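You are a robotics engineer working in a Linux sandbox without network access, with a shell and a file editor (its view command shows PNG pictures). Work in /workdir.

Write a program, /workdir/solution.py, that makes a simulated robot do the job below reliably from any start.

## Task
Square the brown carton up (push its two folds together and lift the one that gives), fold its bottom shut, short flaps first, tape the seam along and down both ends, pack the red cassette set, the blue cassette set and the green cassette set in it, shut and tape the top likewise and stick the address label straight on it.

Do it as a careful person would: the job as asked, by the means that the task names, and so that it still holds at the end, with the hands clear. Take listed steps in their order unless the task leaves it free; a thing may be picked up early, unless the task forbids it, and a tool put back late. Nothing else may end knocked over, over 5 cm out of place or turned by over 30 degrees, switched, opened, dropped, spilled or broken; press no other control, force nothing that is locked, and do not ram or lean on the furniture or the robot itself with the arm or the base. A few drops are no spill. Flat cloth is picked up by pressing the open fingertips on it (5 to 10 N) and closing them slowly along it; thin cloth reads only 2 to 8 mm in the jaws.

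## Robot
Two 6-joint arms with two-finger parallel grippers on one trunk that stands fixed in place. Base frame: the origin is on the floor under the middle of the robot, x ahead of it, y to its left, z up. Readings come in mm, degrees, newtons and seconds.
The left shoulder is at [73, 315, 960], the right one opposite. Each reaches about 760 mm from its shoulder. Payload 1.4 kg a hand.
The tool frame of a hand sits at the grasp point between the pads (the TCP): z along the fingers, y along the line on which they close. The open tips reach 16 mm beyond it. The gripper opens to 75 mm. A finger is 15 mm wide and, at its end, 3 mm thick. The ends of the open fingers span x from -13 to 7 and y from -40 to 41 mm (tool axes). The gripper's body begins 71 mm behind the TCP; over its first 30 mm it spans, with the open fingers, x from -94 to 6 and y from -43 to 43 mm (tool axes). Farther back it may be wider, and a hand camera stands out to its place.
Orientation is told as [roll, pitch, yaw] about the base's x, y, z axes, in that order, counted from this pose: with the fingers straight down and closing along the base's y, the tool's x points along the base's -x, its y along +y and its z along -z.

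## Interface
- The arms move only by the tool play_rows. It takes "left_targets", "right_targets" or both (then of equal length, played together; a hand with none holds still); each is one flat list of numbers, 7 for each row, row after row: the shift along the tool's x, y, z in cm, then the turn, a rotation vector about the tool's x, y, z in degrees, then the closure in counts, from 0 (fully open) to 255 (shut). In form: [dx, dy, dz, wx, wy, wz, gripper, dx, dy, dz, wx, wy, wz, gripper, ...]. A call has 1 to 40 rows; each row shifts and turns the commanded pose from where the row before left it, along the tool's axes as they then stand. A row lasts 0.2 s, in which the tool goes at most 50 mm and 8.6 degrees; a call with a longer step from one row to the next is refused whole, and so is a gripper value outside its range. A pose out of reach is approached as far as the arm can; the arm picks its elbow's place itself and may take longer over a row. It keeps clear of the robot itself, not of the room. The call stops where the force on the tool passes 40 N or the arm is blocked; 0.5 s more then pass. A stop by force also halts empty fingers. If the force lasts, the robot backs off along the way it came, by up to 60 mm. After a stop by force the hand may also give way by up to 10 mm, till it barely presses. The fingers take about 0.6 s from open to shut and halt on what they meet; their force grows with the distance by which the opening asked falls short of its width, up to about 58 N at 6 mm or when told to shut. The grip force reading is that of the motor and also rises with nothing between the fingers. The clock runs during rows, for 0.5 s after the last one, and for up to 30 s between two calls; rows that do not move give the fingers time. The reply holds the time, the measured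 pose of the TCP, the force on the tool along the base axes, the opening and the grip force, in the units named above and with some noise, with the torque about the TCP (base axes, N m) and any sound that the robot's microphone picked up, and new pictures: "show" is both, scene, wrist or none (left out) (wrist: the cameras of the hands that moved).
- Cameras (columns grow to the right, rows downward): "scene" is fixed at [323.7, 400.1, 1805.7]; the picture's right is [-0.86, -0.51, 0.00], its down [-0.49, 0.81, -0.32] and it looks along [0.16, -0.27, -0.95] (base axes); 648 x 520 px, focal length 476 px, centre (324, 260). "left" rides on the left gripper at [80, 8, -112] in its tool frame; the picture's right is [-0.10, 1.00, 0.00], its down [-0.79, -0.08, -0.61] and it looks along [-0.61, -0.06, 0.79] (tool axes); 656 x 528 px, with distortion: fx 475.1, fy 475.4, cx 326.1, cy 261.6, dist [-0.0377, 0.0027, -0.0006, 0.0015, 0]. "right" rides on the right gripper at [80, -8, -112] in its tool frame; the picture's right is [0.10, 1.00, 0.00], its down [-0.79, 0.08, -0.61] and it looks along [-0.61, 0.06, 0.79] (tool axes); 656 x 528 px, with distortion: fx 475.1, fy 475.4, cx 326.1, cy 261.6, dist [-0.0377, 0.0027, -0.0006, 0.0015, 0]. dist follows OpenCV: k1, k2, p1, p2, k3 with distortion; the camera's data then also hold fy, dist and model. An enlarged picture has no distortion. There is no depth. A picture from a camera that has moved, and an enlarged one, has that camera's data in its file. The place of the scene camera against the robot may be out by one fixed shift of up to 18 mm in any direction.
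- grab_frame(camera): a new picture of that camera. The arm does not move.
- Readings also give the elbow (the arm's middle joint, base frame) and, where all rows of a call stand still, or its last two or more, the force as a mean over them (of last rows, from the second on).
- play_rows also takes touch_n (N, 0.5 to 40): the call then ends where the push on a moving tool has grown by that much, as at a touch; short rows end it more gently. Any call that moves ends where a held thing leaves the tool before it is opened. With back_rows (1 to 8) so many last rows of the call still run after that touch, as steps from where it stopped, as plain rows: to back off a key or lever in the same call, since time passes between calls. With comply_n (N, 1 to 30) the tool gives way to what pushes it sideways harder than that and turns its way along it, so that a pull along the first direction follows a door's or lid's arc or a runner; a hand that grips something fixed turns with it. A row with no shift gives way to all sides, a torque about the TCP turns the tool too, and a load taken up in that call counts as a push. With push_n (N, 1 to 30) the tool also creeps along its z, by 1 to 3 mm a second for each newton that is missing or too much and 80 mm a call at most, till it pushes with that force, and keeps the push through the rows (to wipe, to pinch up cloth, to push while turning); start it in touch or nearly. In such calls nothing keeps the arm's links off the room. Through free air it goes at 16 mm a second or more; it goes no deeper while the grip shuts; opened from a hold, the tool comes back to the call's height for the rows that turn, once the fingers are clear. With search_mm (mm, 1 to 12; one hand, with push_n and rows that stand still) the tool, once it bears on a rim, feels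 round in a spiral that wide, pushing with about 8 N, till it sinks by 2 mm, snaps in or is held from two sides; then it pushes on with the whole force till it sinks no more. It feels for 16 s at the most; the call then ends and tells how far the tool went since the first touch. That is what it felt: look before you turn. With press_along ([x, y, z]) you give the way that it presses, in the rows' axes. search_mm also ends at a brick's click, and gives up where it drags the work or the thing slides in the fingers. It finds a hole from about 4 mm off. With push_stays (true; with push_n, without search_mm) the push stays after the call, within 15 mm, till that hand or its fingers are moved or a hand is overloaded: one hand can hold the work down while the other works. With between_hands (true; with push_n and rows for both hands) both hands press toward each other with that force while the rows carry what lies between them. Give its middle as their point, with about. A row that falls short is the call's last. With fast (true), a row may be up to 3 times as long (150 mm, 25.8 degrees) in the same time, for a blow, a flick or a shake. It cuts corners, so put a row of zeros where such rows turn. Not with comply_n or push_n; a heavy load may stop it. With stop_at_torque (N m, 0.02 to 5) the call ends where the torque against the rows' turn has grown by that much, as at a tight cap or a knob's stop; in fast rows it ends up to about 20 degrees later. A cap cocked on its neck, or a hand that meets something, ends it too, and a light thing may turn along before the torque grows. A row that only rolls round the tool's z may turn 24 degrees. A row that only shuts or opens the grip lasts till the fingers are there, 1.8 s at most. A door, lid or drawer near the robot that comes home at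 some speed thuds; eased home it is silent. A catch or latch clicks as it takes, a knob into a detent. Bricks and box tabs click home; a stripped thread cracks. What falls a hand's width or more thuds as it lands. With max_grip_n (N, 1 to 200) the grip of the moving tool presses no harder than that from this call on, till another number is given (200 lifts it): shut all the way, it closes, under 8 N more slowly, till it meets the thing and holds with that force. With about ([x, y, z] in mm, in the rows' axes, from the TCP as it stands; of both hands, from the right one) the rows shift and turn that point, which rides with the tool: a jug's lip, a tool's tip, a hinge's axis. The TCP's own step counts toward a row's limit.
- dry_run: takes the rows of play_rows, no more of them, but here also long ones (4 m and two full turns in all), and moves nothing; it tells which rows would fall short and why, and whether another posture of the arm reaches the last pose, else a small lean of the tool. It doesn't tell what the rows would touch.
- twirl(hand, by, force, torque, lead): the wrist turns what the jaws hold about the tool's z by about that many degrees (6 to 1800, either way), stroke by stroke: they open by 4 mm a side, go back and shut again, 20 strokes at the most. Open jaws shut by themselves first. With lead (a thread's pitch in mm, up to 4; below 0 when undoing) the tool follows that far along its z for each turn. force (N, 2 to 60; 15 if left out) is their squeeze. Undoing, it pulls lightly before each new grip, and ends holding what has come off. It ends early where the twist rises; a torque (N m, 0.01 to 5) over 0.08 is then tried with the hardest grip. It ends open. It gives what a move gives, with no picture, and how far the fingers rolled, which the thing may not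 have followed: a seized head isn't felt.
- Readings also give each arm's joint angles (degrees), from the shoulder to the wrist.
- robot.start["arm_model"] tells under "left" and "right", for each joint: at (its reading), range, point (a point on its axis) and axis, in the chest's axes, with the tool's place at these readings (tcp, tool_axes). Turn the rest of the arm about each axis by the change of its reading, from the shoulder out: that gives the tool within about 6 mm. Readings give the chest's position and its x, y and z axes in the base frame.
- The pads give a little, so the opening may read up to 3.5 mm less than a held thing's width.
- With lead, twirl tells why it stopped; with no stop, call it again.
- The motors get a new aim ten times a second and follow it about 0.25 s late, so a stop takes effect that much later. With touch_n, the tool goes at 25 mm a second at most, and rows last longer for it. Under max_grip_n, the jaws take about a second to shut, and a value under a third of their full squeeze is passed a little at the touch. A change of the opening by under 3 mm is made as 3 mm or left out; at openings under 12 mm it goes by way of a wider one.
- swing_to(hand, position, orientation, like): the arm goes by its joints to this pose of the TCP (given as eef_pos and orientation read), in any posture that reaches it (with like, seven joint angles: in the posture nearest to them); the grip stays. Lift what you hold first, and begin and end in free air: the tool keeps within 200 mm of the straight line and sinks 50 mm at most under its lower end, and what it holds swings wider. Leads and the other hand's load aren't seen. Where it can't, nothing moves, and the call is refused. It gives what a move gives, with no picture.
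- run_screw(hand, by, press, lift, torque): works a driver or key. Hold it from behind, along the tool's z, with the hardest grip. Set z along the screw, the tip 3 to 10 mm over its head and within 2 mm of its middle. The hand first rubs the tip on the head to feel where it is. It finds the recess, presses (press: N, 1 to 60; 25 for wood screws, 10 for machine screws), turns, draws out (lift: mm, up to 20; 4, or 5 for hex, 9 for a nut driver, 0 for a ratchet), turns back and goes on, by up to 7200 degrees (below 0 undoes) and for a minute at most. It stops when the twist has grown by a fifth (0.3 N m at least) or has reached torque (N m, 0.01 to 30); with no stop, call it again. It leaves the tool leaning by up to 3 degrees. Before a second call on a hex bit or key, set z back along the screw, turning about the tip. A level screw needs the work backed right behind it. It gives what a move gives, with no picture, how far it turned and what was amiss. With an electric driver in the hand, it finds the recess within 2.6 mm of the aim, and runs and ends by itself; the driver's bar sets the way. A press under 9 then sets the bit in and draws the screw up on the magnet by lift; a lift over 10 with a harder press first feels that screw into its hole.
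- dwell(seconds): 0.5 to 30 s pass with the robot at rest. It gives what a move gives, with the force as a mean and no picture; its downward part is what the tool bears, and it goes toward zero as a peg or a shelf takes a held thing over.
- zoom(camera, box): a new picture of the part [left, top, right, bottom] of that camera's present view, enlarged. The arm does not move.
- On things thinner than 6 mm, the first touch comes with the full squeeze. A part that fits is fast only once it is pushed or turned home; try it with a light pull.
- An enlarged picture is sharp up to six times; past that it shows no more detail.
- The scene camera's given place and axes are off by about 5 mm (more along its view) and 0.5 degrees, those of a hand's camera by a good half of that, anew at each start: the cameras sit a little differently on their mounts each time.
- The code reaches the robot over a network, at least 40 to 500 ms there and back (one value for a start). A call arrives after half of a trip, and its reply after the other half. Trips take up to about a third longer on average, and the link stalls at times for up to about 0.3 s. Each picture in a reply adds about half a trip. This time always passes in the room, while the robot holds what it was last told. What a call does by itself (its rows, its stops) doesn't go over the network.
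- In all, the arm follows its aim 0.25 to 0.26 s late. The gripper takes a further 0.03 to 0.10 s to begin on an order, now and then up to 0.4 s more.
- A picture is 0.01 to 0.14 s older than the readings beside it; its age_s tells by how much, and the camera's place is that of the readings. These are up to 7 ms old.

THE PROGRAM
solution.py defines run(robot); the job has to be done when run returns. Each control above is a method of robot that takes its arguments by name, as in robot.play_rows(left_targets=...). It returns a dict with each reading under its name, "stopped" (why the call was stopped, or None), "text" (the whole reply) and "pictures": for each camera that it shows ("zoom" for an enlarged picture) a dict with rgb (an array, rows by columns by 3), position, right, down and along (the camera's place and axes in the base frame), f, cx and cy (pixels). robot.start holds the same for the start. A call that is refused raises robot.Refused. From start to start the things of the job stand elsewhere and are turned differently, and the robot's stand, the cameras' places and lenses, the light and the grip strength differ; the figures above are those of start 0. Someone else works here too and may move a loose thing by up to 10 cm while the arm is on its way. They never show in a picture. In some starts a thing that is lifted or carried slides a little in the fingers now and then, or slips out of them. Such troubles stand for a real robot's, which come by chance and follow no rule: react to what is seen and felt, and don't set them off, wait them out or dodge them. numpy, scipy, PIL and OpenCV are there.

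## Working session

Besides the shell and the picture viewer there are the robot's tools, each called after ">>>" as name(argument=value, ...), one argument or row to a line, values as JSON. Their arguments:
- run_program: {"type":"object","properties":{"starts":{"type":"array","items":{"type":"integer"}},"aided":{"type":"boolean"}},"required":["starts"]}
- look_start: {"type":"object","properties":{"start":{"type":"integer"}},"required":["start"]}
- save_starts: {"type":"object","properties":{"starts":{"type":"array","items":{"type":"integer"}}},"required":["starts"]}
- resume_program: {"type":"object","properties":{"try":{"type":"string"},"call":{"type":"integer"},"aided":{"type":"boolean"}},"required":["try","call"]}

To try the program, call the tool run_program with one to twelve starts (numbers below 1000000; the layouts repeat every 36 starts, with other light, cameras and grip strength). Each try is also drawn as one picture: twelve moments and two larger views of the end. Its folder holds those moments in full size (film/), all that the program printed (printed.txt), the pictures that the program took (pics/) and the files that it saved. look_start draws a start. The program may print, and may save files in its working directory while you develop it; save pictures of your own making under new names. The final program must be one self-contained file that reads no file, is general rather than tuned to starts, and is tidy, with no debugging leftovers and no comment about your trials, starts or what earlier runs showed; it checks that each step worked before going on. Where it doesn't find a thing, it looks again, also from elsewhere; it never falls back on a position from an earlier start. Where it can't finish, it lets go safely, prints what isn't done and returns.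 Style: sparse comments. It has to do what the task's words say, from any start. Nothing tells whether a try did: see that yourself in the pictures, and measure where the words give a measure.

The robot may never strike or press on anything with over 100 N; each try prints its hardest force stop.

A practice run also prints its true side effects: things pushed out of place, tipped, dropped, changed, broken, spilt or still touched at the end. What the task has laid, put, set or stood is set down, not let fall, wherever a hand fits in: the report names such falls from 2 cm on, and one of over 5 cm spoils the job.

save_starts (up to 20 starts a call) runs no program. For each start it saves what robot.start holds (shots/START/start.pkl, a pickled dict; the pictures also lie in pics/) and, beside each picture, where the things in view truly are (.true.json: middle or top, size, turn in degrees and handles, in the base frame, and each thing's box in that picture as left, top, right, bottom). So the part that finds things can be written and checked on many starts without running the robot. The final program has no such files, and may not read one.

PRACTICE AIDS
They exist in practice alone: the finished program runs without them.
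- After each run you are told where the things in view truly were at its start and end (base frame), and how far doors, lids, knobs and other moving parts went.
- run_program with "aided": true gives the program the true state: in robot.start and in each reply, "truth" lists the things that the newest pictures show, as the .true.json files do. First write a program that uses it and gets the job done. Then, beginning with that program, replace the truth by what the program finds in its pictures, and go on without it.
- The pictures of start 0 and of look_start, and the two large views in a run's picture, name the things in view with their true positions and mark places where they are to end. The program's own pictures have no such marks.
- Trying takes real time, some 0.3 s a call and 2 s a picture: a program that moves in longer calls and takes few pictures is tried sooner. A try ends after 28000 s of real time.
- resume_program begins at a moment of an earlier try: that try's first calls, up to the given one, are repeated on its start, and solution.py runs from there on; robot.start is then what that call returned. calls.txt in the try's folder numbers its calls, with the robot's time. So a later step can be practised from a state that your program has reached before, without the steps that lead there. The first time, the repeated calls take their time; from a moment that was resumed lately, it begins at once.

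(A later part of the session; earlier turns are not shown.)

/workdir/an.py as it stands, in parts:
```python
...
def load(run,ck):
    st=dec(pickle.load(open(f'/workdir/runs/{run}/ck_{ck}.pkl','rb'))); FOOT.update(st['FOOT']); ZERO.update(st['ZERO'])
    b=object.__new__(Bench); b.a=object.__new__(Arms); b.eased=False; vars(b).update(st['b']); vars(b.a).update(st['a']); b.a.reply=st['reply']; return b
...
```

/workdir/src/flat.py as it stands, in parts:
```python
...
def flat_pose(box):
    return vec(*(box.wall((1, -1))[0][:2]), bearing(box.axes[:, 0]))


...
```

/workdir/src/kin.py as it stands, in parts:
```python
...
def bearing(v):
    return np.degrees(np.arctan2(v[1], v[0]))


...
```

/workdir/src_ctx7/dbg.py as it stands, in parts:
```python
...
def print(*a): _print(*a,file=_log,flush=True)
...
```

```bash
cd /workdir; cat an.py | head -40; cat src/find.py; cat > t150.py <<'E'
from an import *
b=load('093_start150','1')
print(b.label,b.things['feeder'].middle,b.gun,b.table,b.opening,flat_pose(b.box))
for k,v in b.things.items(): print(k,v.middle,v.size,bearing(v.axes[:,0]))
E
python3 t150.py; grep -v '^$' runs/093_start150/printed.txt | head -30 | cut -c1-250
```

```text
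import pickle,numpy as np,itertools
src=open('/workdir/solution.py').read().replace("open('log.txt','w')","__import__('sys').stdout")
exec(compile(src,'/workdir/solution.py','exec'),globals())
class R0: start=pickle.load(open('/workdir/shots/13/start.pkl','rb'))
a=Arms(R0); B=[TABLE_TOP,easel((658,-1),-98,470),Block((325,-416,777),-71,(122,144,76)),Block((538,-452,769),-99,(307,125,58))]
def why(side,ps,Rs,blocks,width=10,load=None,touched=()):
    q,room=inverse(side,ps,Rs); b=arm_balls(side,q,width,load)
    for i in range(len(ps)):
        d=np.array([k.distance(b[i,:,:3])-b[i,:,3] for k in list(blocks)+ROBOT_BODY]); d[len(blocks):,:5]=99; k,j=np.unravel_index(d.argmin(),d.shape)
        print('  ',side[0],i,ps[i].round().astype(int).tolist(),'q',q[i].round().astype(int).tolist(),'room',int(room[i]),'gap',int(d.min()),'block',k,'ball',j,'touched',int(gap(arm_balls(side,q[i],width,tips=False),touched)))
LAY=pickle.load(open('/workdir/layouts.pkl','rb'))
def bench(st):
    l=LAY[st]; b=object.__new__(Bench); b.a=Arms(R0); b.things={}; b.packed=[]; b.table=l['table']; b.things['leaflet']=easel(l['leaf'][:2],l['leaf'][2],470)
    b.set_gun(vec(*l['gun'])); b.set_box(lying(*l['flat'])); b.set_label(vec(*l['label'])); b.things.update({c:cassette(*p) for c,p in zip(ORDER,l['cas'])})
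    for s in SIDES: b.a.aim[s]=forward(s,vec(-40,-5,88,75,90,0))[:2]
    b.spot=Carton((485,-50,859),-40); return b
I=lambda v:np.round(v).astype(int).tolist()
__all__=[k for k in globals() if not k.startswith('__')]
def load(run,ck):
    st=dec(pickle.load(open(f'/workdir/runs/{run}/ck_{ck}.pkl','rb'))); FOOT.update(st['FOOT']); ZERO.update(st['ZERO'])
    b=object.__new__(Bench); b.a=object.__new__(Arms); b.eased=False; vars(b).update(st['b']); vars(b.a).update(st['a']); b.a.reply=st['reply']; return b
__all__.append('load')
LABEL = vec(76, 114)


def gun_parts(x, y, yaw):
    """The handle and the roll of the gun as it lies on its side."""
    at = lambda *local: vec(x, y, TABLE) + rot(Z, yaw) @ vec(*local)
    return [Block(at(-89.5, -20, 29), yaw, (130, 24, 32)), Block(at(35, 8, 29), yaw, (80, 80, 50))]


def label_sheet(x, y, yaw, height=75.0):
    return Block((x, y, TABLE + height), rot(Z, yaw) @ np.column_stack([Z, X, Y]), (0.2, *LABEL))


def find_table(views):
    """The table's near edge and its left and right ends."""
    grey = np.nan_to_num(plan_of(views, 'paper', 0)) > 0.5
    xs, ys = GROUND[:, 0, 0], GROUND[0, :, 1]
    near = np.argmax(grey[:, np.abs(ys) < 450].mean(1) > 0.25)
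    ends = ys[ndimage.binary_opening(grey[near + 10:near + 70].mean(0) > 0.5, np.ones(15))]
    return xs[near] - CELL / 2, ends.max(), ends.min()


def inside(table, points, margin=(0, 0)):
    """How far the points lie within the table's edges, less a margin at its near edge and at its ends."""
    near, left, right = table
    return np.minimum(points[..., 0] - near - margin[0], np.minimum(left - points[..., 1], points[..., 1] - right) - margin[1])


def find_leaflet(marks):
    marks = marks[(marks[:, 2] > TABLE + 85) & (marks[:, 0] > 540) & (np.abs(marks[:, 1]) < 600)]
    if len(marks) < 30:
        raise Trouble('the leaflet is not to be seen')
    feet = marks[:, :2] - np.outer(marks[:, 2] - TABLE, (0.577, 0))
    line = least_squares(lambda k: k[0] + k[1] * feet[:, 1] - feet[:, 0], (np.median(feet[:, 0]), 0), loss='cauchy', f_scale=4).x
    y = np.percentile(marks[np.abs(line[0] + line[1] * feet[:, 1] - feet[:, 0]) < 8, 1], (1, 99)).mean() - 18
    return easel((line[0] + line[1] * y, y), bearing((line[1], 1)), 470)


def find_flat(views, others=()):
    """The flat carton's (x, y, yaw) and how far it seems to lie over the table."""
    shape = lambda k: lying(*k[:3], lift=k[3]).plates()
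    guesses = [(*(p[:2] - 70 * heading(p[2])[:2]), p[2], 0) for p in locate([(plan_of(views, 'card', 10, others), (340, 240))], count=2)]
    values = best_fit(shape, guesses, (7, 7, 2, 6), views, 'card', others, 12)
    if values is None:
        return None
    middle = vec(*values[:2], TABLE + values[3] + 11) + 70 * heading(values[2])

    def slots(yaw):
        lines = middle + np.array(list(itertools.product((-105, -85, -65, 65, 85, 105), range(-40, -19), (0,))))[:, (1, 0, 2)] @ rot(Z, yaw).T
        tones, free = (np.concatenate([v.sample(image(v), lines.reshape(6, -1, 3)) for v in views])
                       for image in (lambda v: v.tones()[..., 1], lambda v: v.free))
        return np.mean((np.median(tones, 1) - tones.min(1))[free.min(1) > 0.9].tolist() or 0.2)

    yaw = wrap(max((values[2], values[2] + 180), key=slots))
    return best_fit(shape, [(*(middle - 70 * heading(yaw))[:2], yaw, values[3])], (2, 2, 1, 3), views, 'card', others, 12)


def elsewhere(views, box, others):
    """Where on the table an opened carton in that state may be."""
    body = box.body()
    level, top = np.flatnonzero(np.abs(body.axes[2]) < 0.5), 2 * (body.middle[2] - TABLE)
    for place in locate([(plan_of(views, 'card', share * top, others), body.size[level]) for share in (0.1, 0.4, 0.7)], count=2):
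        R = rot(Z, wrap(place[2] - bearing(body.axes[:, level[0]]), 180))
        yield box.but(middle=vec(*place[:2], body.middle[2]) + R @ (box.middle - body.middle), axes=R @ box.axes)


def find_gun(views, others=()):
    guesses = locate([(plan_of(views, 'red', 57, others), (62, 62), (35, 8)), (plan_of(views, 'red', 42, others), (130, 24), (-90, -20)),
                      (plan_of(views, 'tape', 53, others), (100, 100), (35, 8))], 360, 1, 0.3)
    return best_fit(lambda k: gun_parts(*k)[:1], guesses, (4, 4, 3), views, 'red', [*others, *(gun_parts(*g)[1] for g in guesses)], 4, least=0.4)


def find_label(views, table, others=()):
    """The label as it lies on its feeder."""
    dark = plan_of(views, 'dark', 72, others) * (inside(table, GROUND, (10, 70)) > 0)
    light = ndimage.grey_closing(np.nan_to_num(plan_of(views, 'paper', 75, others)), 3)
    layers = [(light, LABEL), (light, LABEL), (dark, (120, 28), (0, 71)), (dark, (22, 118), (49, 26)), (dark, (22, 118), (-49, 26))]
    guesses = [g for g in locate(layers, 360, 8) if abs(wrap(g[2] + 90)) < 75]
    return best_fit(lambda k: [label_sheet(*k)], guesses, (6, 6, 4), views, 'paper', others, 4)


def cassette_guesses(views, colour, form, others, masked):
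    """Where a set may stand or lie; a lying one shows a picture in other colours."""
    clear = np.all([b.distance(GROUND + Z * 30) > 0 for b in [TABLE_TOP, *masked]], 0)
    if form is cassette:
        return locate([(plan_of(views, colour, height, others) * clear, CASSETTE[:2]) for height in (70, 45)])
    own = np.nan_to_num(plan_of(views, colour, 30, others)) * clear
    covered = (1 - plan_of(views, 'paper', 30, others)) * ndimage.maximum_filter(ndimage.uniform_filter(own, 3), 19)
    return locate([(own, CASSETTE[::2]), *[(covered * clear, CASSETTE[::2])] * 3])


def find_cassette(views, colour, others=(), masked=()):
    """A cassette set that stands on its long edge."""
    guesses = [(*g, 0) for g in cassette_guesses(views, colour, cassette, others, masked)]
    return best_fit(lambda k: [cassette(*k)], guesses, (8, 8, 5, 3), views, colour, others, 6)
[ 384.1 -153.3 -111.6] [ 397.1 -158.5  778. ] [ 614.9 -270.7  -94.6] (np.float64(287.5), np.float64(795.0), np.float64(-625.0)) [ 460.  -40. -105.] [ 487.7  145.6 -105. ]
leaflet [845.  174.9 831.2] [470. 125. 325.] -86.32096547188459
gun [ 609.7 -336.5  769. ] [178. 128.  58.] -94.56214706225248
gun handle [ 602.  -181.4  765. ] [136.  34.  50.] -94.56214706225248
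carton [469.6  78.  746.1] [347.9  12.9 240. ] -105.00026946075185
feeder [ 397.1 -158.5  778. ] [122. 144.  76.] -111.5537045242136
red [493.6 304.9 776. ] [112.  37.  72.] 6.007298040649643
blue [516.9 394.7 776. ] [112.  37.  72.] 167.27479393039712
green [379.5 485.7 776. ] [112.  37.  72.] 64.11133133431939
```

```bash
cd /workdir; cat src/space.py; grep -n "outline(" src/{carry,erect,shut,tape,turn,pack,label,main,flat}.py | cut -c1-220
```

```text
# Balls (x, y, z, radius) that cover the arm's links, the hand and one finger.
LINK_BALLS = (
    np.array([(0, 0, 0, 50)] + [(0, 0, z, 42) for z in (70, 135, 200, 264)], float),
    np.array([(x, 0, 60, r) for x, r in ((40, 40), (90, 34), (140, 32), (190, 34), (245, 44))], float),
    np.array([(40, 0, 0, 34), (74, 0, 38, 34), (74, 0, 62, 32)], float))
HAND_BALLS = np.array([(x, y, -78, 14) for x in (-83, -57, -31, -5) for y in (-31, 0, 31)]
                      + [(-85, 0, -102, 14), (-44, 0, -112, 30), (-44, 0, -140, 30), (-44, 0, -168, 34)]
                      + [(x, 0, -126, 9) for x in (5, 25, 45, 65)] + [(88, 0, -123, 21)], float)
FINGER_BALLS = np.array([(1, 1, 12, 4), (2, 2, -3, 4), (-16, 2, -3, 4), (0, 5, -25, 6), (-16, 5, -25, 6),
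                         (-34, 5, -25, 6), (-3, 10, -50, 10), (-27, 10, -50, 10), (-52, 10, -50, 10),
                         (-84, 10, -61, 10)], float)
FINGER_HULL = np.array([(6, 1.5, 14, 1), (-5, 1.5, 14, 1)] + [(x, y, -70, 1) for x in (6, -94) for y in (0, 22)], float)


class Block:
    """A box with its middle, its axes and its full size."""

    def __init__(self, middle, axes, size):
        self.middle, self.size = np.array(middle, float), np.array(size, float)
        self.axes = rot(Z, axes) if np.isscalar(axes) else axes

    def distance(self, points):
        d = np.abs((points - self.middle) @ self.axes) - self.size / 2
        return norm(np.maximum(d, 0)) + np.minimum(d.max(-1), 0)


def place_balls(balls, p, R):
    centres = p[..., None, :] + balls[:, :3] @ np.swapaxes(R, -1, -2)
    return np.concatenate([centres, np.broadcast_to(balls[:, 3:], centres.shape[:-1] + (1,))], -1)


def arm_balls(side, q, width, load=None, tips=True):
    """Balls round the arm in postures q; without tips the finger ends are left out."""
    p, R, links = forward(side, q)
    finger = FINGER_BALLS[0 if tips else 3:] + vec(0, width / 2, 0, 0)
    hand = [HAND_BALLS, finger, finger * vec(1, -1, 1, 1)] + ([] if load is None else [load])
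    parts = [place_balls(b, *link) for b, link in zip(LINK_BALLS, links)]
    return np.concatenate(parts + [place_balls(np.concatenate(hand), p, R)], -2)


def arm_solids(side, q, width, load=None):
    """Groups of balls whose hulls cover the arm, for what it hides from a camera."""
    p, R, links = forward(side, q)
    finger = FINGER_HULL + vec(0, width / 2, 0, 0)
    hand = [HAND_BALLS[:13], HAND_BALLS[13:16], HAND_BALLS[16:], finger, finger * vec(1, -1, 1, 1)] + ([] if load is None else [load])
    return [place_balls(b, *link) for b, link in zip(LINK_BALLS, links)] + [place_balls(b, p, R) for b in hand]


def outline(block, spacing=20.0):
    """Points round a block at its middle height, as balls without size."""
    corners = block.size[:2] / 2 * np.array([(1, 1), (-1, 1), (-1, -1), (1, -1), (1, 1)])
    rim = np.concatenate([np.linspace(p, q, int(norm(q - p) / spacing) + 1, False) for p, q in zip(corners, corners[1:])])
    return np.pad(block.middle + rim @ block.axes[:, :2].T, ((0, 0), (0, 1)))


def gap(balls, blocks):
    """The least distance between the balls and the blocks."""
    least = np.full(balls.shape[:-2], 1e3)
    for block in blocks:
        least = np.minimum(least, (block.distance(balls[..., :3]) - balls[..., 3]).min(-1))
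    return least


def gap_between(a, b):
    """The least distance between two arms; the robot wants more room round the links than round the hands."""
    ra, rb = (c[..., 3] + 9 * (np.arange(c.shape[-2]) < 13) for c in (a, b))
    return (norm(a[..., :, None, :3] - b[..., None, :, :3]) - ra[..., :, None] - rb[..., None, :]).min((-1, -2))


TABLE_TOP = Block((600, 0, TABLE - 50), 0, (1200, 2400, 100))
ROBOT_BODY = [Block((0, 0, 870), 0, (330, 900, 50)), Block((0, 0, 1200), 0, (70, 70, 700)),
              Block((0, 0, 1620), 0, (260, 420, 220))]


def gap_to_self(balls):
    """The least distance of an arm from the trunk, and of its hand from its own upper arm."""
    upper, end = balls[..., :4, None, :], balls[..., None, 13:, :]
    folded = (norm(upper[..., :3] - end[..., :3]) - upper[..., 3] - end[..., 3]).min((-1, -2))
    return np.minimum(gap(balls[..., 5:, :], ROBOT_BODY), folded - 5)


def hand(azimuth, tilt, roll=0.0):
    """Tool axes: fingers lean from straight down toward azimuth, then the hand rolls about them."""
    return rot(Z, azimuth) @ rot(Y, -np.asarray(tilt, float)) @ DOWN @ rot(Z, roll)


def hands(azimuths, tilts, rolls):
    return hand(*np.array(list(itertools.product(azimuths, tilts, rolls)), float).T)


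def easel(foot, yaw, width=425.0):
    """The leaning leaflet and its stand; foot is the middle of its lower edge, which runs along yaw."""
    back = np.cross(heading(yaw), Z)
    back *= np.sign(back[0])
    axes = frame(Z * cos(30) + back * sin(30), back)
    return Block(vec(*foot[:2], TABLE) + axes @ vec(0, 60, 140), axes, (width, 125, 325))
src/carry.py:135:    rim, top, leans = outline(thing), thing.middle + Z * CASSETTE[1] / 2, hands(range(0, 360, 30), (10, 25, 40), range(-90, 91, 45))
src/carry.py:322:    outlines, reach = np.array([outline(p) for p in places]), np.array([p.middle - FOOT['left'] for p in places]) * (1, 1, 0)
src/carry.py:334:    todo = sorted((c for c in waiting if c in also or room_from(taken, outline(b.things[c])) < 10), key=lambda c: -b.things[c].middle[1])
src/erect.py:124:        rim = outline(Block((*box.middle[:2], TABLE + 30), box.axes, box.body().size))
src/turn.py:90:        rim = outline(Block((*plan[3].middle[:2], TABLE + 30), yaw, np.abs(rot(Z, -yaw) @ plan[3].axes) @ (LENGTH, WIDTH, DEPTH)))
src/turn.py:119:    on_table = lambda p: inside(b.table, outline(Block((*p[:2], TABLE), p[2], (LENGTH, WIDTH, 0)))).min() / 2 + 5
src/label.py:101:        if view.sample(view.free, outline(Block(middle, b.label[2], (*LABEL, 0)))[None, :, :3]).mean() > 0.6:
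src/main.py:8:        rim = outline(Block((*box.middle[:2], TABLE + 30), box.axes, box.body().size))
src/flat.py:58:    return (lambda pose: min(gap(outline(flat_block(pose, 85)), fixed[1:]) - 5,
src/flat.py:66:    now, sets = flat_pose(b.box), np.array([outline(b.things[c]) for c in ORDER])
src/flat.py:79:    rim = outline(Block((70, 0, TABLE + 10), 0, (340, 240, 0)), 25)[:, :3]
```

```bash
cd /workdir; cut -c1-230 runs/093_start144/log.txt | sed -n '/>> 7 /,$p' | grep -v '^moved\|lift ' | head -120
```

```text
>> 7 tape the bottom
gun [ 655.7 -303.1  -84.1] [ 654.9 -305.   -85.1]
gun reach 13.0 3.0
gun lifted 21.8
hold 8.0 [[-0.77  0.   -0.64] [ 0.    1.   -0.  ] [ 0.64 -0.   -0.77]]
  #375 held (l (-21 15 -23) (-3 3 19) 49.1) (r (1 0 0) (2 1 -3) 21.8)
tips [-24.8  -0.3  49.3]
seam -0.5 -3.5 0.4
roller -5.0 0.5
  #378 (130 -50 80 0 0) roller (129 4 -47) F [-1. -1. -4.] [-4.  1. 18.] 21.8
      slip [ 0. -5.  0.] miss [ 0.6  1.2 -2.5] ()
   call 379 heard: rip
  #379 (116 -50 80 -5 0) roller (110 3 -53) F [ 6.  2. -4.] [-5.  1. 18.] 21.8
      slip [ 0. -5.  0.] miss [5.6 2.  3.1] (rip)
  #380 (116 -50 80 -5 0) roller (110 2 -53) F [ 8.  2. -4.] [-4.  1. 18.] 21.8
      slip [ 5.6 -5.   0. ] miss [0.6 2.7 2.6] ()
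   call 381 heard: rip
  #381 (116 -4 80 -5 1.3) roller (105 11 1) F [ 3. -0. -4.] [-6.  1. 18.] 21.8
      slip [ 5.6 -5.   0. ] miss [ 5.5 -5.6 -5.2] (rip)
  #382 (98 19 75 0 0) roller (88 4 18) F [ 2.  1. -3.] [-6.  2. 17.] 21.8
      slip [ 5.6 -5.   0. ] miss [4.8 0.6 1.4] ()
   call 383 heard: rip
  #383 (98 12 75 0 -6) roller (85 -1 7) F [ 1. -1.  2.] [-4.  0. 18.] 21.8
      slip [ 5.6 -5.   0. ] miss [7.6 5.8 5.3] (rip)
  #384 (98 12 75 0 -6) roller (88 3 6) F [ 1. -0.  2.] [-5.  1. 18.] 21.8
      slip [ 5.6 -5.   5.3] miss [4.5 2.  0.5] ()
   call 385 heard: rip
  #385 (72 12 72 -1.5 -6) roller (59 5 6) F [1. 0. 2.] [-5.  2. 17.] 21.8
      slip [ 5.6 -5.   5.3] miss [ 7.9 -0.3  0.7] (rip)
press 9.5 [-25.1  65.9  62.3] [[ 0.38 -0.66  0.64] [-0.87 -0.5  -0.  ] [ 0.32 -0.56 -0.77]]
  #390 pressed (l (-2 21 -29) (-1 1 13) 0.0) (r (-13 -3 -31) (0 0 1) 21.8)
   call 391 heard: rip, rip, rip, rip, rip
  #391 (-70 12 38 -1.5 -6) roller (-75 9 9) F [-1. -2.  3.] [-2.  0. 14.] 21.8
      slip [ 5.6 -5.   5.3] miss [-0.2 -3.5 -2.1] (rip rip rip rip rip)
   call 392 heard: rip
  #392 (-97.2 12 35 -1.5 -6) roller (-114 8 -6) F [ 1.  0. -3.] [-2. -0. 14.] 21.8
      slip [ 5.6 -5.   3.2] miss [11.2 -2.7 14.6] (rip)
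  #393 (-128 -17 32 0 0) roller (-125 6 -21) F [-1. -0. -4.] [-1.  0. 14.] 21.8
      slip [-3.4 -5.   3.2] miss [-0.  -1.3  0.8] ()
   call 394 heard: rip
  #394 (-116 -17 32 5 0) roller (-110 1 -21) F [-5.  1. -4.] [-1. -1. 12.] 21.8
      slip [-3.4 -5.   3.2] miss [-2.1  3.5  1.1] (rip)
  #395 (-116 -17 32 5 0) roller (-110 3 -22) F [-5.  2. -4.] [-0.  1. 12.] 21.8
      slip [-5.5 -5.   3.2] miss [-0.9  2.3  2. ] ()
   call 396 heard: rip
  #396 (-116 -46 32 5 -1.3) roller (-110 2 -53) F [-4. -0. -2.] [-0.  1. 12.] 21.8
      slip [-5.5 -5.   3.2] miss [-0.4  2.8  3.5] (rip)
  #397 (-140 -25 50 0 0) roller (-134 7 -28) F [ 0.  1. -5.] [-1.  0. 14.] 21.8
      slip [-5.5 -5.   3.2] miss [-0.4 -2.4  0.1] ()
   call 398 heard: snap
strip True
   call 402 heard: thud
STOP 696.7 stopped in row 18 (right hand): the held thing left the tool; the commanded pose is now the measured one
holds? 0.0
  seen [486.1 -14.8 859. ] -33.7 88.2 [90. 90. 90. 90.] | W 88.6 Bb:90 Fb:90 Lb:90 Rb:90 Bt:1 ([487. -14. 859.]) ((147.0 90))
contrast [53.3 25.7 18.4 80. ]
== checkpoint 7 call 421 t 722.2 cpu 90.4
>> 8 turn it over
best -48.6
best 3
carry 6.8 [486.1 -14.8 859. ] [445.2   5.  859. ] ([ 0.01 -0.99 -0.15] [ 0.54  0.81 -0.22])
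span [ 2.  72.   8.5] [ -2.2 -74.    5.7]
  #431 squeezed (l (-6 -3 4) (5 5 0) 48.2) (r (3 2 5) (-3 -6 1) 0.0)
span 146.1 145.8
  #432 half (l (-2 -3 2) (2 4 -1) 48.2) (r (-2 4 3) (-1 -5 -1) 0.0)
span 146.1 146.1
  #433 carried (l (-2 -3 -1) (0 6 2) 48.2) (r (-4 3 -1) (0 -4 2) 0.0)
  seen [441.9   3.8 859. ] 177.8 92.5 [0.6 0.2 3.2 5.4] | W 88.5 Bb:90 Fb:90 Lb:90 Rb:90 Bt:1 ([444.5   3.  859. ]) ((178.0 90))
best 3
carry 9.1 [441.9   3.8 859. ] [435.  10. 846.] ([ 0.16 -0.98 -0.11] [ 0.25  0.94 -0.22])
span [ 5.2 71.1  6.8] [  1.9 -74.1   6.6]
  #449 squeezed (l (-4 -3 2) (1 3 0) 48.2) (r (-1 3 1) (1 -3 1) 0.0)
span 145.2 145.4
  #450 half (l (-1 -3 4) (-2 1 0) 48.2) (r (-2 3 2) (1 -2 0) 0.0)
span 145.2 145.5
  #451 carried (l (1 -2 2) (-2 2 1) 48.2) (r (-2 2 -1) (-1 -1 1) 0.0)
  seen [430.3   8.8 846. ] -169.3 91.8 [-0.4  0.2 -1.8 -0.1] | W 88.5 Bb:90 Fb:90 Lb:90 Rb:90 Lt:1 ([431.    9.  843.5]) ((-88.0 91))
best 3
carry 5.6 [430.3   8.8 846. ] [435.   10.  789.2] ([ 0.19 -0.97 -0.16] [ 0.19  0.96 -0.22])
span [ 0.4 71.5 29.9] [  0.4 -74.   26.7]
  #481 squeezed (l (-2 -3 4) (2 3 0) 48.2) (r (-1 2 1) (0 -3 -1) 0.0)
span 145.6 145.4
  #482 half (l (0 -2 4) (-1 3 0) 48.2) (r (-2 2 3) (-2 -3 0) 0.0)
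span 145.6 144.8
  #483 carried (l (2 -2 -1) (-2 3 1) 48.3) (r (0 1 -4) (-2 -3 2) 0.0)
  seen [430.1   8.5 789.2] -0.2 91.9 [2.9 1.4 0.6 1. ] | W 88.5 Bb:90 Fb:90 Lb:90 Lt:1 ([432.5   9.5 790. ]) ((0.0 90))
== checkpoint 8 call 491 t 861.7 cpu 109.5
>> 9 pack it
best 2.3
carry 5.5 [430.1   8.5 789.2] [420.   10.  789.2] ([-0.22 -0.95 -0.22] [ 0.22  0.95 -0.22])
span [ 1.3 71.3 25.5] [ -3.7 -73.9  24.5]
  #499 squeezed (l (2 -4 6) (-1 1 1) 48.2) (r (0 2 2) (-1 -3 0) 0.0)
span 145.3 146.5
  #500 half (l (1 -3 8) (0 4 -1) 48.3) (r (-1 3 2) (0 -3 0) 0.0)
span 145.3 145.5
  #501 carried (l (1 -2 3) (-1 3 2) 48.2) (r (-1 2 1) (0 -5 2) 0.0)
  seen [420.4   9.4 789.2] 9.9 91.7 [ 3.7  1.3  1.9 -0. ] | W 88.5 Bb:90 Fb:90 Lb:90 Lt:1 ([423.    9.5 790. ]) ((10.0 90))
pick red 0 [ 0. 56.  0.] [18.  0. 26.] [-0.12  0.   -0.99] -0.2 [470.6  18.1]
STOP 942.0 stopped in row 6 (left hand): the held thing left the tool; the commanded pose is now the measured one
holds? 0.0
pick red 0 [ 0. 56.  0.] [18.  0. 26.] [-0.12  0.   -0.99] -0.2 [470.6  18.1]
resync left [-0.1  1.2 -2.   1.   0.1 -0.4]
put [ 0.2 -1.3 -3.6] 36.5 15.0
  seen [420.3   9.2 789.2] 9.7 91.9 [3.1 1.5 2.  0. ] | W 88.5 Bb:90 Fb:90 Lb:90 Lt:1 ([423.    9.5 790. ]) ((10.0 90))
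packed red 2218.1 (((473.0 21.0 783.0) 100.0 0) ((365.0 480.0 776.0) 90.0 0) ((482.0 480.0 776.0) -150.0 0))
best 2.2
carry 5.6 [420.3   9.2 789.2] [420.   10.  789.2] ([-0.06 -0.97 -0.22] [ 0.06  0.97 -0.22])
resync left [ 0.8 -0.7  1.8 -5.2 -0.4  4.4]
span [ 0.5 72.  25. ] [ -1.8 -73.6  25. ]
  #566 squeezed (l (0 -1 4) (-2 4 -1) 47.5) (r (-3 3 2) (1 -4 -2) 0.0)
span 145.6 144.8
  #567 half (l (-1 -2 6) (0 3 -1) 47.4) (r (-1 2 5) (2 -4 -3) 0.0)
span 145.6 144.6
  #568 carried (l (1 -2 5) (-2 6 2) 47.5) (r (-2 2 -1) (0 -7 4) 0.0)
  seen [421.8   8.5 789.2] 2.9 91.7 [3.5 1.1 1.9 0.2] | W 88.5 Bb:90 Fb:90 Lb:90 Lt:1 ([424.5   8.5 790. ]) ((3.0 90))
pick blue 0 [ 0. 56.  0.] [28.  0. 26.] [-0.24  0.   -0.97] 6.9 [421.8   8.5]
put [ 0.6  0.2 -2. ] 36.3 15.6
  seen [422.6   9.1 789.2] 2.8 92.1 [ 3.7  1.1  2.3 -0.4] | W 88.5 Bb:90 Fb:90 Lb:90 Lt:1 ([424.5   8.5 790. ]) ((3.0 90))
packed blue 2193.6 (((475.0 14.0 783.0) 92.0 0) ((425.0 6.0 780.0) -88.0 0) ((482.0 480.0 776.0) -150.0 0))
best 1.7
```

View /workdir/runs/093_start144/film.png

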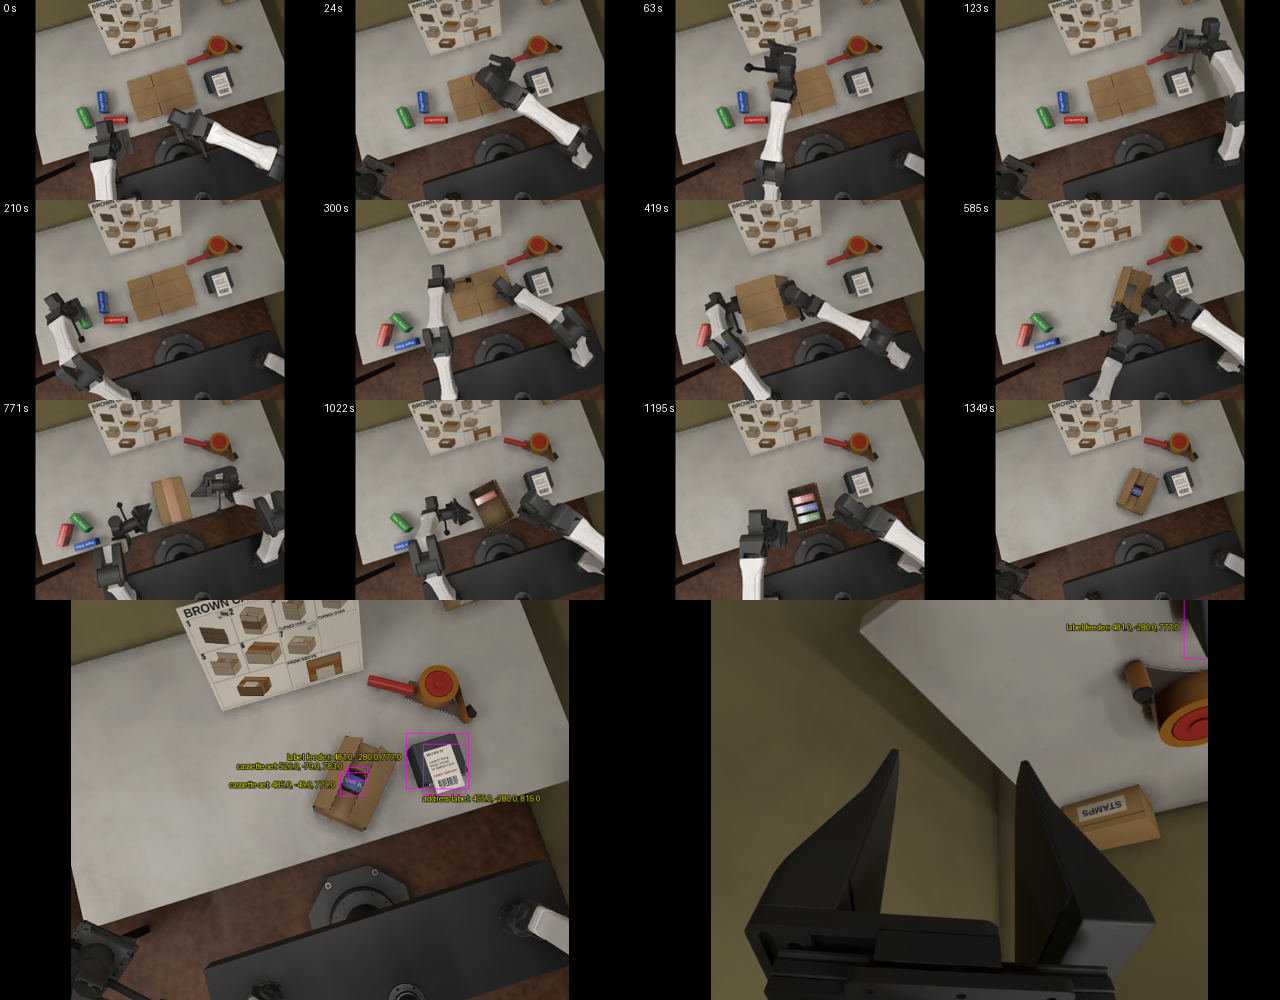

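```bash
cd /workdir; cut -c1-230 runs/093_start144/log.txt | sed -n '/>> 11 /,$p' | head -40; cat src/tape.py
```

```text
>> 11 tape the top
TROUBLE NoWay('the right arm cannot get to its place') tape take_gun reach travel travel_path
  lift 0.9 (95.6)
  seen [484.  -45.5 790. ] -41.7 90.4 [86.2 92.5 37.1 48.2] | W 88.5 Bb:90 Lb:90 Bt:48 Ft:37 Lt:87 Rt:88 ([486.5 -47.5 790. ]) ((-42.0 90))
TROUBLE NoWay('the right arm cannot get to its place') tape take_gun reach travel travel_path
  lift 0.1 (96.9)
  seen [483.8 -45.3 790. ] -41.9 90.3 [86.6 90.9 37.3 48.3] | W 88.5 Bb:90 Lb:90 Bt:48 Ft:37 Lt:87 Rt:88 ([486.5 -47.5 790. ]) ((-42.0 90))
TROUBLE NoWay('the right arm cannot get to its place') tape take_gun reach travel travel_path
GAVE UP the right arm cannot get to its place
ROLLER = vec(141, -51.5, 0)
GUN_BALLS = np.array([(0, 0, z, 13) for z in (-16, 0, 16)] + [(x, 31.5, 0, 15) for x in (-175, -225, -255, -282)]
                     + [(-106 + 28 * cos(t), 60 + 28 * sin(t), 0, 30) for t in range(0, 360, 45)]
                     + [(-25, 20, 0, 28), (-50, 30, 0, 28), (-145, 70, -20, 12)])
# The tool's pose in the gun's frame, which has its origin in the roller, x toward the nose and y toward the roll.
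GUN_GRIP = vec(-178, 31.5, 0), frame(vec(sin(18), 0, -cos(18)), -Y)
GUN_WEIGHT, GUN_MIDDLE = 4.5, vec(-120, 38, -3)
# The roller's way: along the carton, over its top, the handle's tilt, and the push along the carton and up.
DOWN_FAR = [(135, 35, 80, 0, 0), (130, -50, 80, 0, 0)]
UP_FAR = [(116, -50, 80, -5, 0), (116, -36, 80, -5, 1.3), (116, -20, 80, -5, 1.3), (116, -4, 80, -5, 1.3)]
OVER_FAR = [(120, -2, 80, 0, 0), (118, 19, 78, 0, 0), (98, 19, 75, 0, 0), (98, 12, 75, 0, -6), (72, 12, 72, -1.5, -6)]
ALONG = [(x, 12, tilt, -1.5, -6) for x, tilt in ((50, 62), (20, 55), (-10, 50), (-40, 45), (-70, 38), (-97, 35))]
OVER_NEAR = [(-104, 16, 35, 0, 0), (-128, 15, 35, 0, 0), (-128, -17, 32, 0, 0)]
DOWN_NEAR = [(-116, -17, 32, 5, 0), (-116, -32, 32, 5, -1.3), (-116, -46, 32, 5, -1.3)]
CUT = [(-122, -46, 32, 0, 0), (-124, -46, 50, 0, 0), (-140, -25, 50, 0, 0), (-140, 90, 55, 0, 0)]


def gun_pose(box, along, height, tilt):
    """The gun upright over the seam with its handle raised by tilt."""
    length = box.axes[:, 0]
    return box.at(along, 0, DEPTH / 2 + 1.5 + height), np.column_stack([length, Z, np.cross(length, Z)]) @ rot(Z, -tilt)


def gun_load():
    return np.column_stack([(GUN_BALLS[:, :3] - GUN_GRIP[0]) @ GUN_GRIP[1], GUN_BALLS[:, 3]])


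def gun_way(box, way):
    return map(np.array, zip(*(holding(gun_pose(box, *k[:3]), GUN_GRIP) for k in way)))


def taping_plan(a, box, blocks):
    ps, Rs = gun_way(box, DOWN_FAR + OVER_FAR[3:] + ALONG[1::2] + OVER_NEAR[2:] + DOWN_NEAR[2:] + CUT[1:])
    return a.score('right', ps[None], Rs[None], 22, blocks, [box.body(False)], False, gun_load())


def gun_on_table(b):
    return vec(*b.gun[:2], TABLE + 29) + rot(Z, b.gun[2]) @ ROLLER, rot(Z, b.gun[2])


def gun_again(b, views):
    """Where the gun lies now, first sought where it lay."""
    others = b.solids('gun')
    pose = best_fit(lambda k: gun_parts(*k)[:1], [b.gun], (4, 4, 2), views, 'red', [*others, gun_parts(*b.gun)[1]], 4, least=0.6)
    return find_gun(views, others) if pose is None else pose


def gun_reach(b, blocks):
    """The hand's pose at the lying gun. Far out the fingers lean, and the gun rolls into line with them as it rises.

    Also returns how far the handle has to rise for that, and a score."""
    (p, R), leans = holding(gun_on_table(b), GUN_GRIP), np.arange(0, 45, 4)
    ps, Rs = p + np.outer(sin(leans), Z * 6), rot(heading(b.gun[2]), leans) @ R
    around = b.blocks('gun', 'carton', *ORDER) + blocks
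    score = np.minimum(b.a.score('right', ps[:, None] + np.outer((0, 75), Z), repeated(Rs, 2), 52, around, other=False), 8) - leans / 8
    best = np.argmax(score)
    return ps[best], Rs[best], 38 * sin(leans[best]), score[best]


def gun_hindrance(b, box):
    return gun_reach(b, [])[3] - gun_reach(b, [box.body()])[3]


def take_gun(b):
    """Lifts the gun by its handle."""
    a = b.a
    for _ in range(5):
        old, (p, R, *_) = b.gun, gun_reach(b, carton_parts(b.box))
        a.closure['right'] = counts(52)
        a.reach('right', p + Z * 75, R, parts(b))
        pose = gun_again(b, [b.e.hand('right'), b.e.scene(p, 450)])
        note('gun', old, pose)
        b.set_gun(b.search('tape gun', lambda views: gun_again(b, views), p, ['right']) if pose is None else pose)
        if pose is None or norm(b.gun - old) > 12:
            continue
        p, R, rise, score = gun_reach(b, carton_parts(b.box))
        note('gun reach', rise, score)
        a.move('right', p + Z * 45, R)
        a.move('right', p, speed=12)
        a.settle('right', p, np.zeros(3), 1.5)
        if 17 < a.grip('right', 0, max_grip_n=12) < 27 + rise:
            a.play({'right': [(p + Z * rise * share, R) for share in (0.3, 0.6, 1, 1)]}, max_grip_n=200)
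            a.hold('right', gun_load(), GUN_WEIGHT, (GUN_MIDDLE - GUN_GRIP[0]) @ GUN_GRIP[1])
            del b.things['gun'], b.things['gun handle']
            if b.gun_left is not None and norm((b.gun - b.gun_left)[:2]) > 25:
                b.gun_home = b.gun
            b.gun_left = None
            a.play({'right': glide(a.aim['right'], (p + Z * 35, R), 8) + glide((p + Z * 35, R), (p + Z * 70, R), 15)})
            note('gun lifted', a.opening('right'))
            return
        a.grip('right', 52)
        a.move('right', p + Z * 75, R)
    raise Trouble('the tape gun could not be gripped')


def put_gun_back(b):
    """Lays the gun where it belongs; if that is far out, a little nearer."""
    b.gun = b.gun_home
    b.gun = b.gun_home + unit((FOOT['right'] - b.gun) * (1, 1, 0)) * min(gun_reach(b, [])[2], 14)
    a, (p, R, rise, _) = b.a, gun_reach(b, carton_parts(b.box))
    a.reach('right', p + Z * 60, R, parts(b))
    a.move('right', p + Z * (rise + 8), speed=12)
    a.shift('right', -Z * 6, speed=3)
    a.hold('right', None)
    a.play({'right': [(p + Z * (rise - 1), R)] * 2 + [(p + Z * rise * share, R, counts(52 - 30 * share)) for share in np.linspace(0.9, 0, 8)]})
    a.shift('right', Z * 80)
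    b.set_gun(b.gun)
    b.gun_left = b.gun


class Roller:
    """Leads the gun's roller over the carton; slip is where it truly is less where it reads, in the carton's axes."""

    def __init__(self, b):
        self.b, self.slip, self.at = b, np.zeros(3), -GUN_GRIP[0] @ GUN_GRIP[1]

    def pose(self, along, height, tilt, push, lift):
        box = self.b.box
        p, R = holding(gun_pose(box, along, height, tilt), GUN_GRIP)
        return braced('right', p - box.axes @ self.slip, R, box.axes[:, 0] * push + Z * lift, self.at)

    def miss(self, along, height, *_):
        """What the roller lacks of that place, in the carton's axes."""
        box = self.b.box
        return (gun_pose(box, along, height, 0)[0] - self.b.a.point('right', self.at)) @ box.axes - self.slip

    def follow(self, way):
        """Returns how many lengths of tape were heard to come off the roll."""
        a, stops = self.b.a, [self.b.a.aim['right']] + [self.pose(*k) for k in way]
        if a.play({'right': through(stops, 8, 4, self.at)}):
            raise Blocked('the tape gun is held up')
        gspy(self.b, GUN_GRIP, way[-1]); note('      slip', self.slip, 'miss', self.miss(*way[-1]), a.heard)
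        return a.heard.count('rip')

    def press(self, place, axis):
        """Presses on a face, which shows where the roller is along that axis."""
        rips = self.follow([place])
        self.slip[axis] += np.clip(self.miss(*place)[axis], -14, 14)
        return rips + self.follow([place])

    def line_up(self):
        """Lines the roller up with the seam, by the camera of the hand that holds the flaps."""
        b, sides = self.b, np.arange(-60, 60.1, 0.5)
        view, box = b.e.hand('left'), b.box
        turns, spans = np.arange(-8, 8.1, 0.5), np.arange(-20, 96, 2.0)
        lines = box.at(0, 0, DEPTH / 2 + 1.5) + (rot(Z, turns) @ box.axes[:, 0])[:, None] * spans[:, None]
        strips = lines[:, None] + np.outer(sides, box.axes[:, 1])[:, None]
        light, free = (vec(*(view.sample(image, strip) for strip in strips)) for image in (view.tones()[..., 1], view.free))
        dips = ((ndimage.median_filter(light, (1, 31, 1)) - light) * ndimage.minimum_filter1d(free, 15, 1)).mean(-1)
        turn, side = np.unravel_index(np.argmax(ndimage.uniform_filter1d(dips, 5)), dips.shape)
        note('seam', turns[turn], sides[side], dips.max())
        if dips.max() > 0.12:
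            b.set_box(box.but(middle=box.at(0, sides[side], 0), axes=rot(Z, turns[turn]) @ box.axes))
        box, roller = b.box, b.a.point('right', self.at)
        lines = (roller - box.axes[:, 0] * 12 + np.outer(np.arange(-4, 16), Z))[:, None] + np.outer(sides, box.axes[:, 1])
        tape = view.sample(view.mask('tape'), lines).mean(0)
        match = np.convolve(tape, np.r_[[-1] * 16, [1] * 100, [-1] * 16] / 100, 'same')
        note('roller', sides[np.argmax(match)], match.max())
        if match.max() > 0.4:
            self.slip[1] = sides[np.argmax(match)]

    def tape_wall(self, clear, way):
        """Rolls over a wall; if no tape comes, again a little to either side."""
        for side in (0, 7, -14):
            self.slip[1] += side
            self.follow(clear)
            if self.press(way[0], 0) + self.follow(way[1:]):
                return True
            self.follow([(clear[-1][0], *way[-1][1:3], 0, 0)])
            clear = clear[-1:]
        self.slip[1] += 7
        return False


def hold_shut(b):
    """Presses both long flaps down with the open left hand; returns whether they lie flat."""
    a, box = b.a, b.box
    length, across = box.axes.T[:2]
    side = 0.5 * FLAP * (sin(box.folds[3]) - sin(box.folds[2]))
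    heights, widths = vec(135, 105, 90, 75, 64, 56, 51, 50), vec(75, 75, 75, 70, 62, 54, 48, 48)
    tips = np.array([box.at(-20, side * share, h) for share, h in zip(np.clip((heights - 60) / 45, 0, 1), heights)])
    leans = np.array([frame(length * sin(t) - Z * cos(t), across) for t in (40, 45, 35)])
    scores, ps, Rs = tip_plan(a, 'left', tips, leans, b.blocks('carton'), [box.body(False)], 75, other=True)
    score, _, axes = best_path((np.minimum(scores, (8, 7, 3)), ps, Rs))
    note('hold', score, axes[0].T @ box.axes)
    path = tip_path('left', tips, np.outer((0, 0, 3, 7, 10, 11, 12, 12), -Z), axes)
    a.closure['left'] = 0
    a.travel('left', *path[0], parts(b))
    if b.box_moved(['left']):
        return False
    a.play({'left': [(*pose, counts(width)) for pose, width in zip(path, widths) for _ in range(2)]})
    spy(b, 'held')
    note('tips', (a.point('left') - box.middle) @ box.axes)
    b.set_box(box.but(folds=(90, 90, 90, 90)))
    return a.point('left')[2] < box.middle[2] + DEPTH / 2 + 12


def pressing_plan(a, box, blocks):
    """The shut left hand bears on the top beside the seam, clear of the gun's way."""
    way = OVER_FAR[-1:] + ALONG[::2] + ALONG[-1:] + DOWN_NEAR[-1:] + CUT[1::2]
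    right = arm_balls('right', inverse('right', *gun_way(box, way))[0], 22, gun_load())
    leans = hands(bearing(-box.axes[:, 1]) + vec(0, 15, 30, 45, 60), (25, 40, 55), range(-180, 1, 45))
    options = []
    for along in (-20, 20):
        score, ps, Rs = tip_plan(a, 'left', np.array([box.at(along, 57, h) for h in (95, 50)]), leans, blocks, [box.body(False)])
        apart = gap_between(arm_balls('left', inverse('left', ps[:, 1:], Rs[:, 1:])[0], 0), right).min(-1)
        options.append(best_path((np.minimum(np.minimum(score, apart / 2 - 2), 9) - 2 * Rs[:, 0, 2, 2] - 1, ps, Rs)))
    return max(options, key=lambda option: option[0])


def press_top(b):
    a = b.a
    score, ps, Rs = pressing_plan(a, b.box, b.blocks('carton'))
    note('press', score, (ps[1] - b.box.middle) @ b.box.axes, Rs[0].T @ b.box.axes)
    a.closure['left'] = 255
    a.travel('left', ps[0], Rs[0], b.blocks())
    a.move('left', ps[1] + Z * 8, speed=12)
    a.move('left', *braced('left', ps[1], Rs[1], -Z * 13), speed=4)


def lay_strip(b):
    """Lays one strip up the far wall, along the seam and down the near wall; returns whether all of it was heard."""
    a, roller = b.a, Roller(b)
    a.reach('right', *roller.pose(*DOWN_FAR[0]), parts(b))
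    a.level('right')
    if not hold_shut(b):
        return False
    roller.line_up()
    if not roller.tape_wall(DOWN_FAR, UP_FAR):
        roller.follow(DOWN_FAR[::-1])
        return False
    roller.follow(OVER_FAR[:3])
    rips = roller.press(OVER_FAR[3], 2) + roller.follow(OVER_FAR[4:])
    lift_off(a, 'left', b.box)
    press_top(b)
    spy(b, 'pressed')
    rips += roller.follow(ALONG[:-1])
    roller.slip[2] += np.clip(roller.miss(*ALONG[-2])[2], -10, 10)
    for edge in ALONG[-1][0] + roller.miss(*ALONG[-2])[0] - vec(0, 5, 10):
        rips += roller.follow([(edge, *ALONG[-1][1:])])
        if roller.miss(*ALONG[-1])[2] > 6:
            break
    roller.slip[0] -= 9
    whole = roller.tape_wall(OVER_NEAR, DOWN_NEAR)
    roller.follow(CUT[:-1])
    a.move('right', *roller.pose(*CUT[-1]), speed=8, turn=4, about=roller.at)
    return whole and rips >= 6


def lift_off(a, side, box):
    """Takes a hand that presses on the carton's top off it."""
    p, R = a.pose(side)
    if p[2] < box.middle[2] + DEPTH / 2 + 45:
        a.move(side, p + Z * 10, R, speed=5)
        a.shift(side, Z * 15 - R[:, 2] * 55)


def tape_contrast(view, points, across):
    """How far the picture at the points differs from that beside the strip; nan if they are hidden."""
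    rows = points[:, None] + np.outer((-52, -44, -36, -12, -7, 9, 36, 44, 52), across)
    step = vec(-0.5, 1, -0.5) @ view.sample(view.tones(), rows).reshape(-1, 3, 3, 3).mean((0, 2))
    return norm(step) if view.sample(view.free, rows).min() > 0.9 else np.nan


def strip_lies(b):
    """Whether no bare card is seen along the seam or where the strip should end."""
    box = b.box
    length, across = box.axes.T[:2]
    end = box.at(-LENGTH / 2 - 3.5, 0, DEPTH / 2) - np.outer((12, 20, 28), Z)
    hand_view, scene = b.e.look('left', end[1], b.blocks(), bearing(length), 40, 330), b.e.scene(box.middle)
    tops = [box.at(along, 0, DEPTH / 2 + 1.5) + np.outer((-12, 0, 12), length) for along in (-70, 0, 70)]
    seen = [np.fmax(*(tape_contrast(view, points, across) for view in (hand_view, scene))) for points in tops]
    if unit(end[1] - hand_view.p) @ length > 0.5:
        seen.append(tape_contrast(hand_view, end, across))
    note('contrast', np.multiply(seen, 100))
    return FAKE or not np.any(np.less(seen, 0.05))


def tape(b):
    """Tapes the upper end's seam and puts the gun back."""
    a, blocks = b.a, b.blocks('carton', 'gun')
    for _ in range(4):
        whole = False
        if min(taping_plan(a, b.box, blocks)[0], pressing_plan(a, b.box, blocks)[0], 10 - gun_hindrance(b, b.box)) < 3:
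            bring_box(b, b.spot)
        try:
            take_gun(b)
            try:
                whole = lay_strip(b)
            except Blocked:
                a.shift('right', Z * 110)
            note('strip', whole)
            lift_off(a, 'left', b.box)
            a.park('left', b.blocks())
            put_gun_back(b)
        except Slipped:
            a.hold('right', None)
            a.shift('right', Z * 60)
            lift_off(a, 'left', b.box)
            b.set_gun(b.search('tape gun', lambda views: gun_again(b, views), gun_on_table(b)[0]))
        if whole:
            b.see_box((8, 5, 1, 10))
            if strip_lies(b):
                return
        b.see_box((8, 5, 1, 10), [b.box.but(folds=(85, 85, 45, 45))])
    raise Trouble('the seam does not get taped')
```

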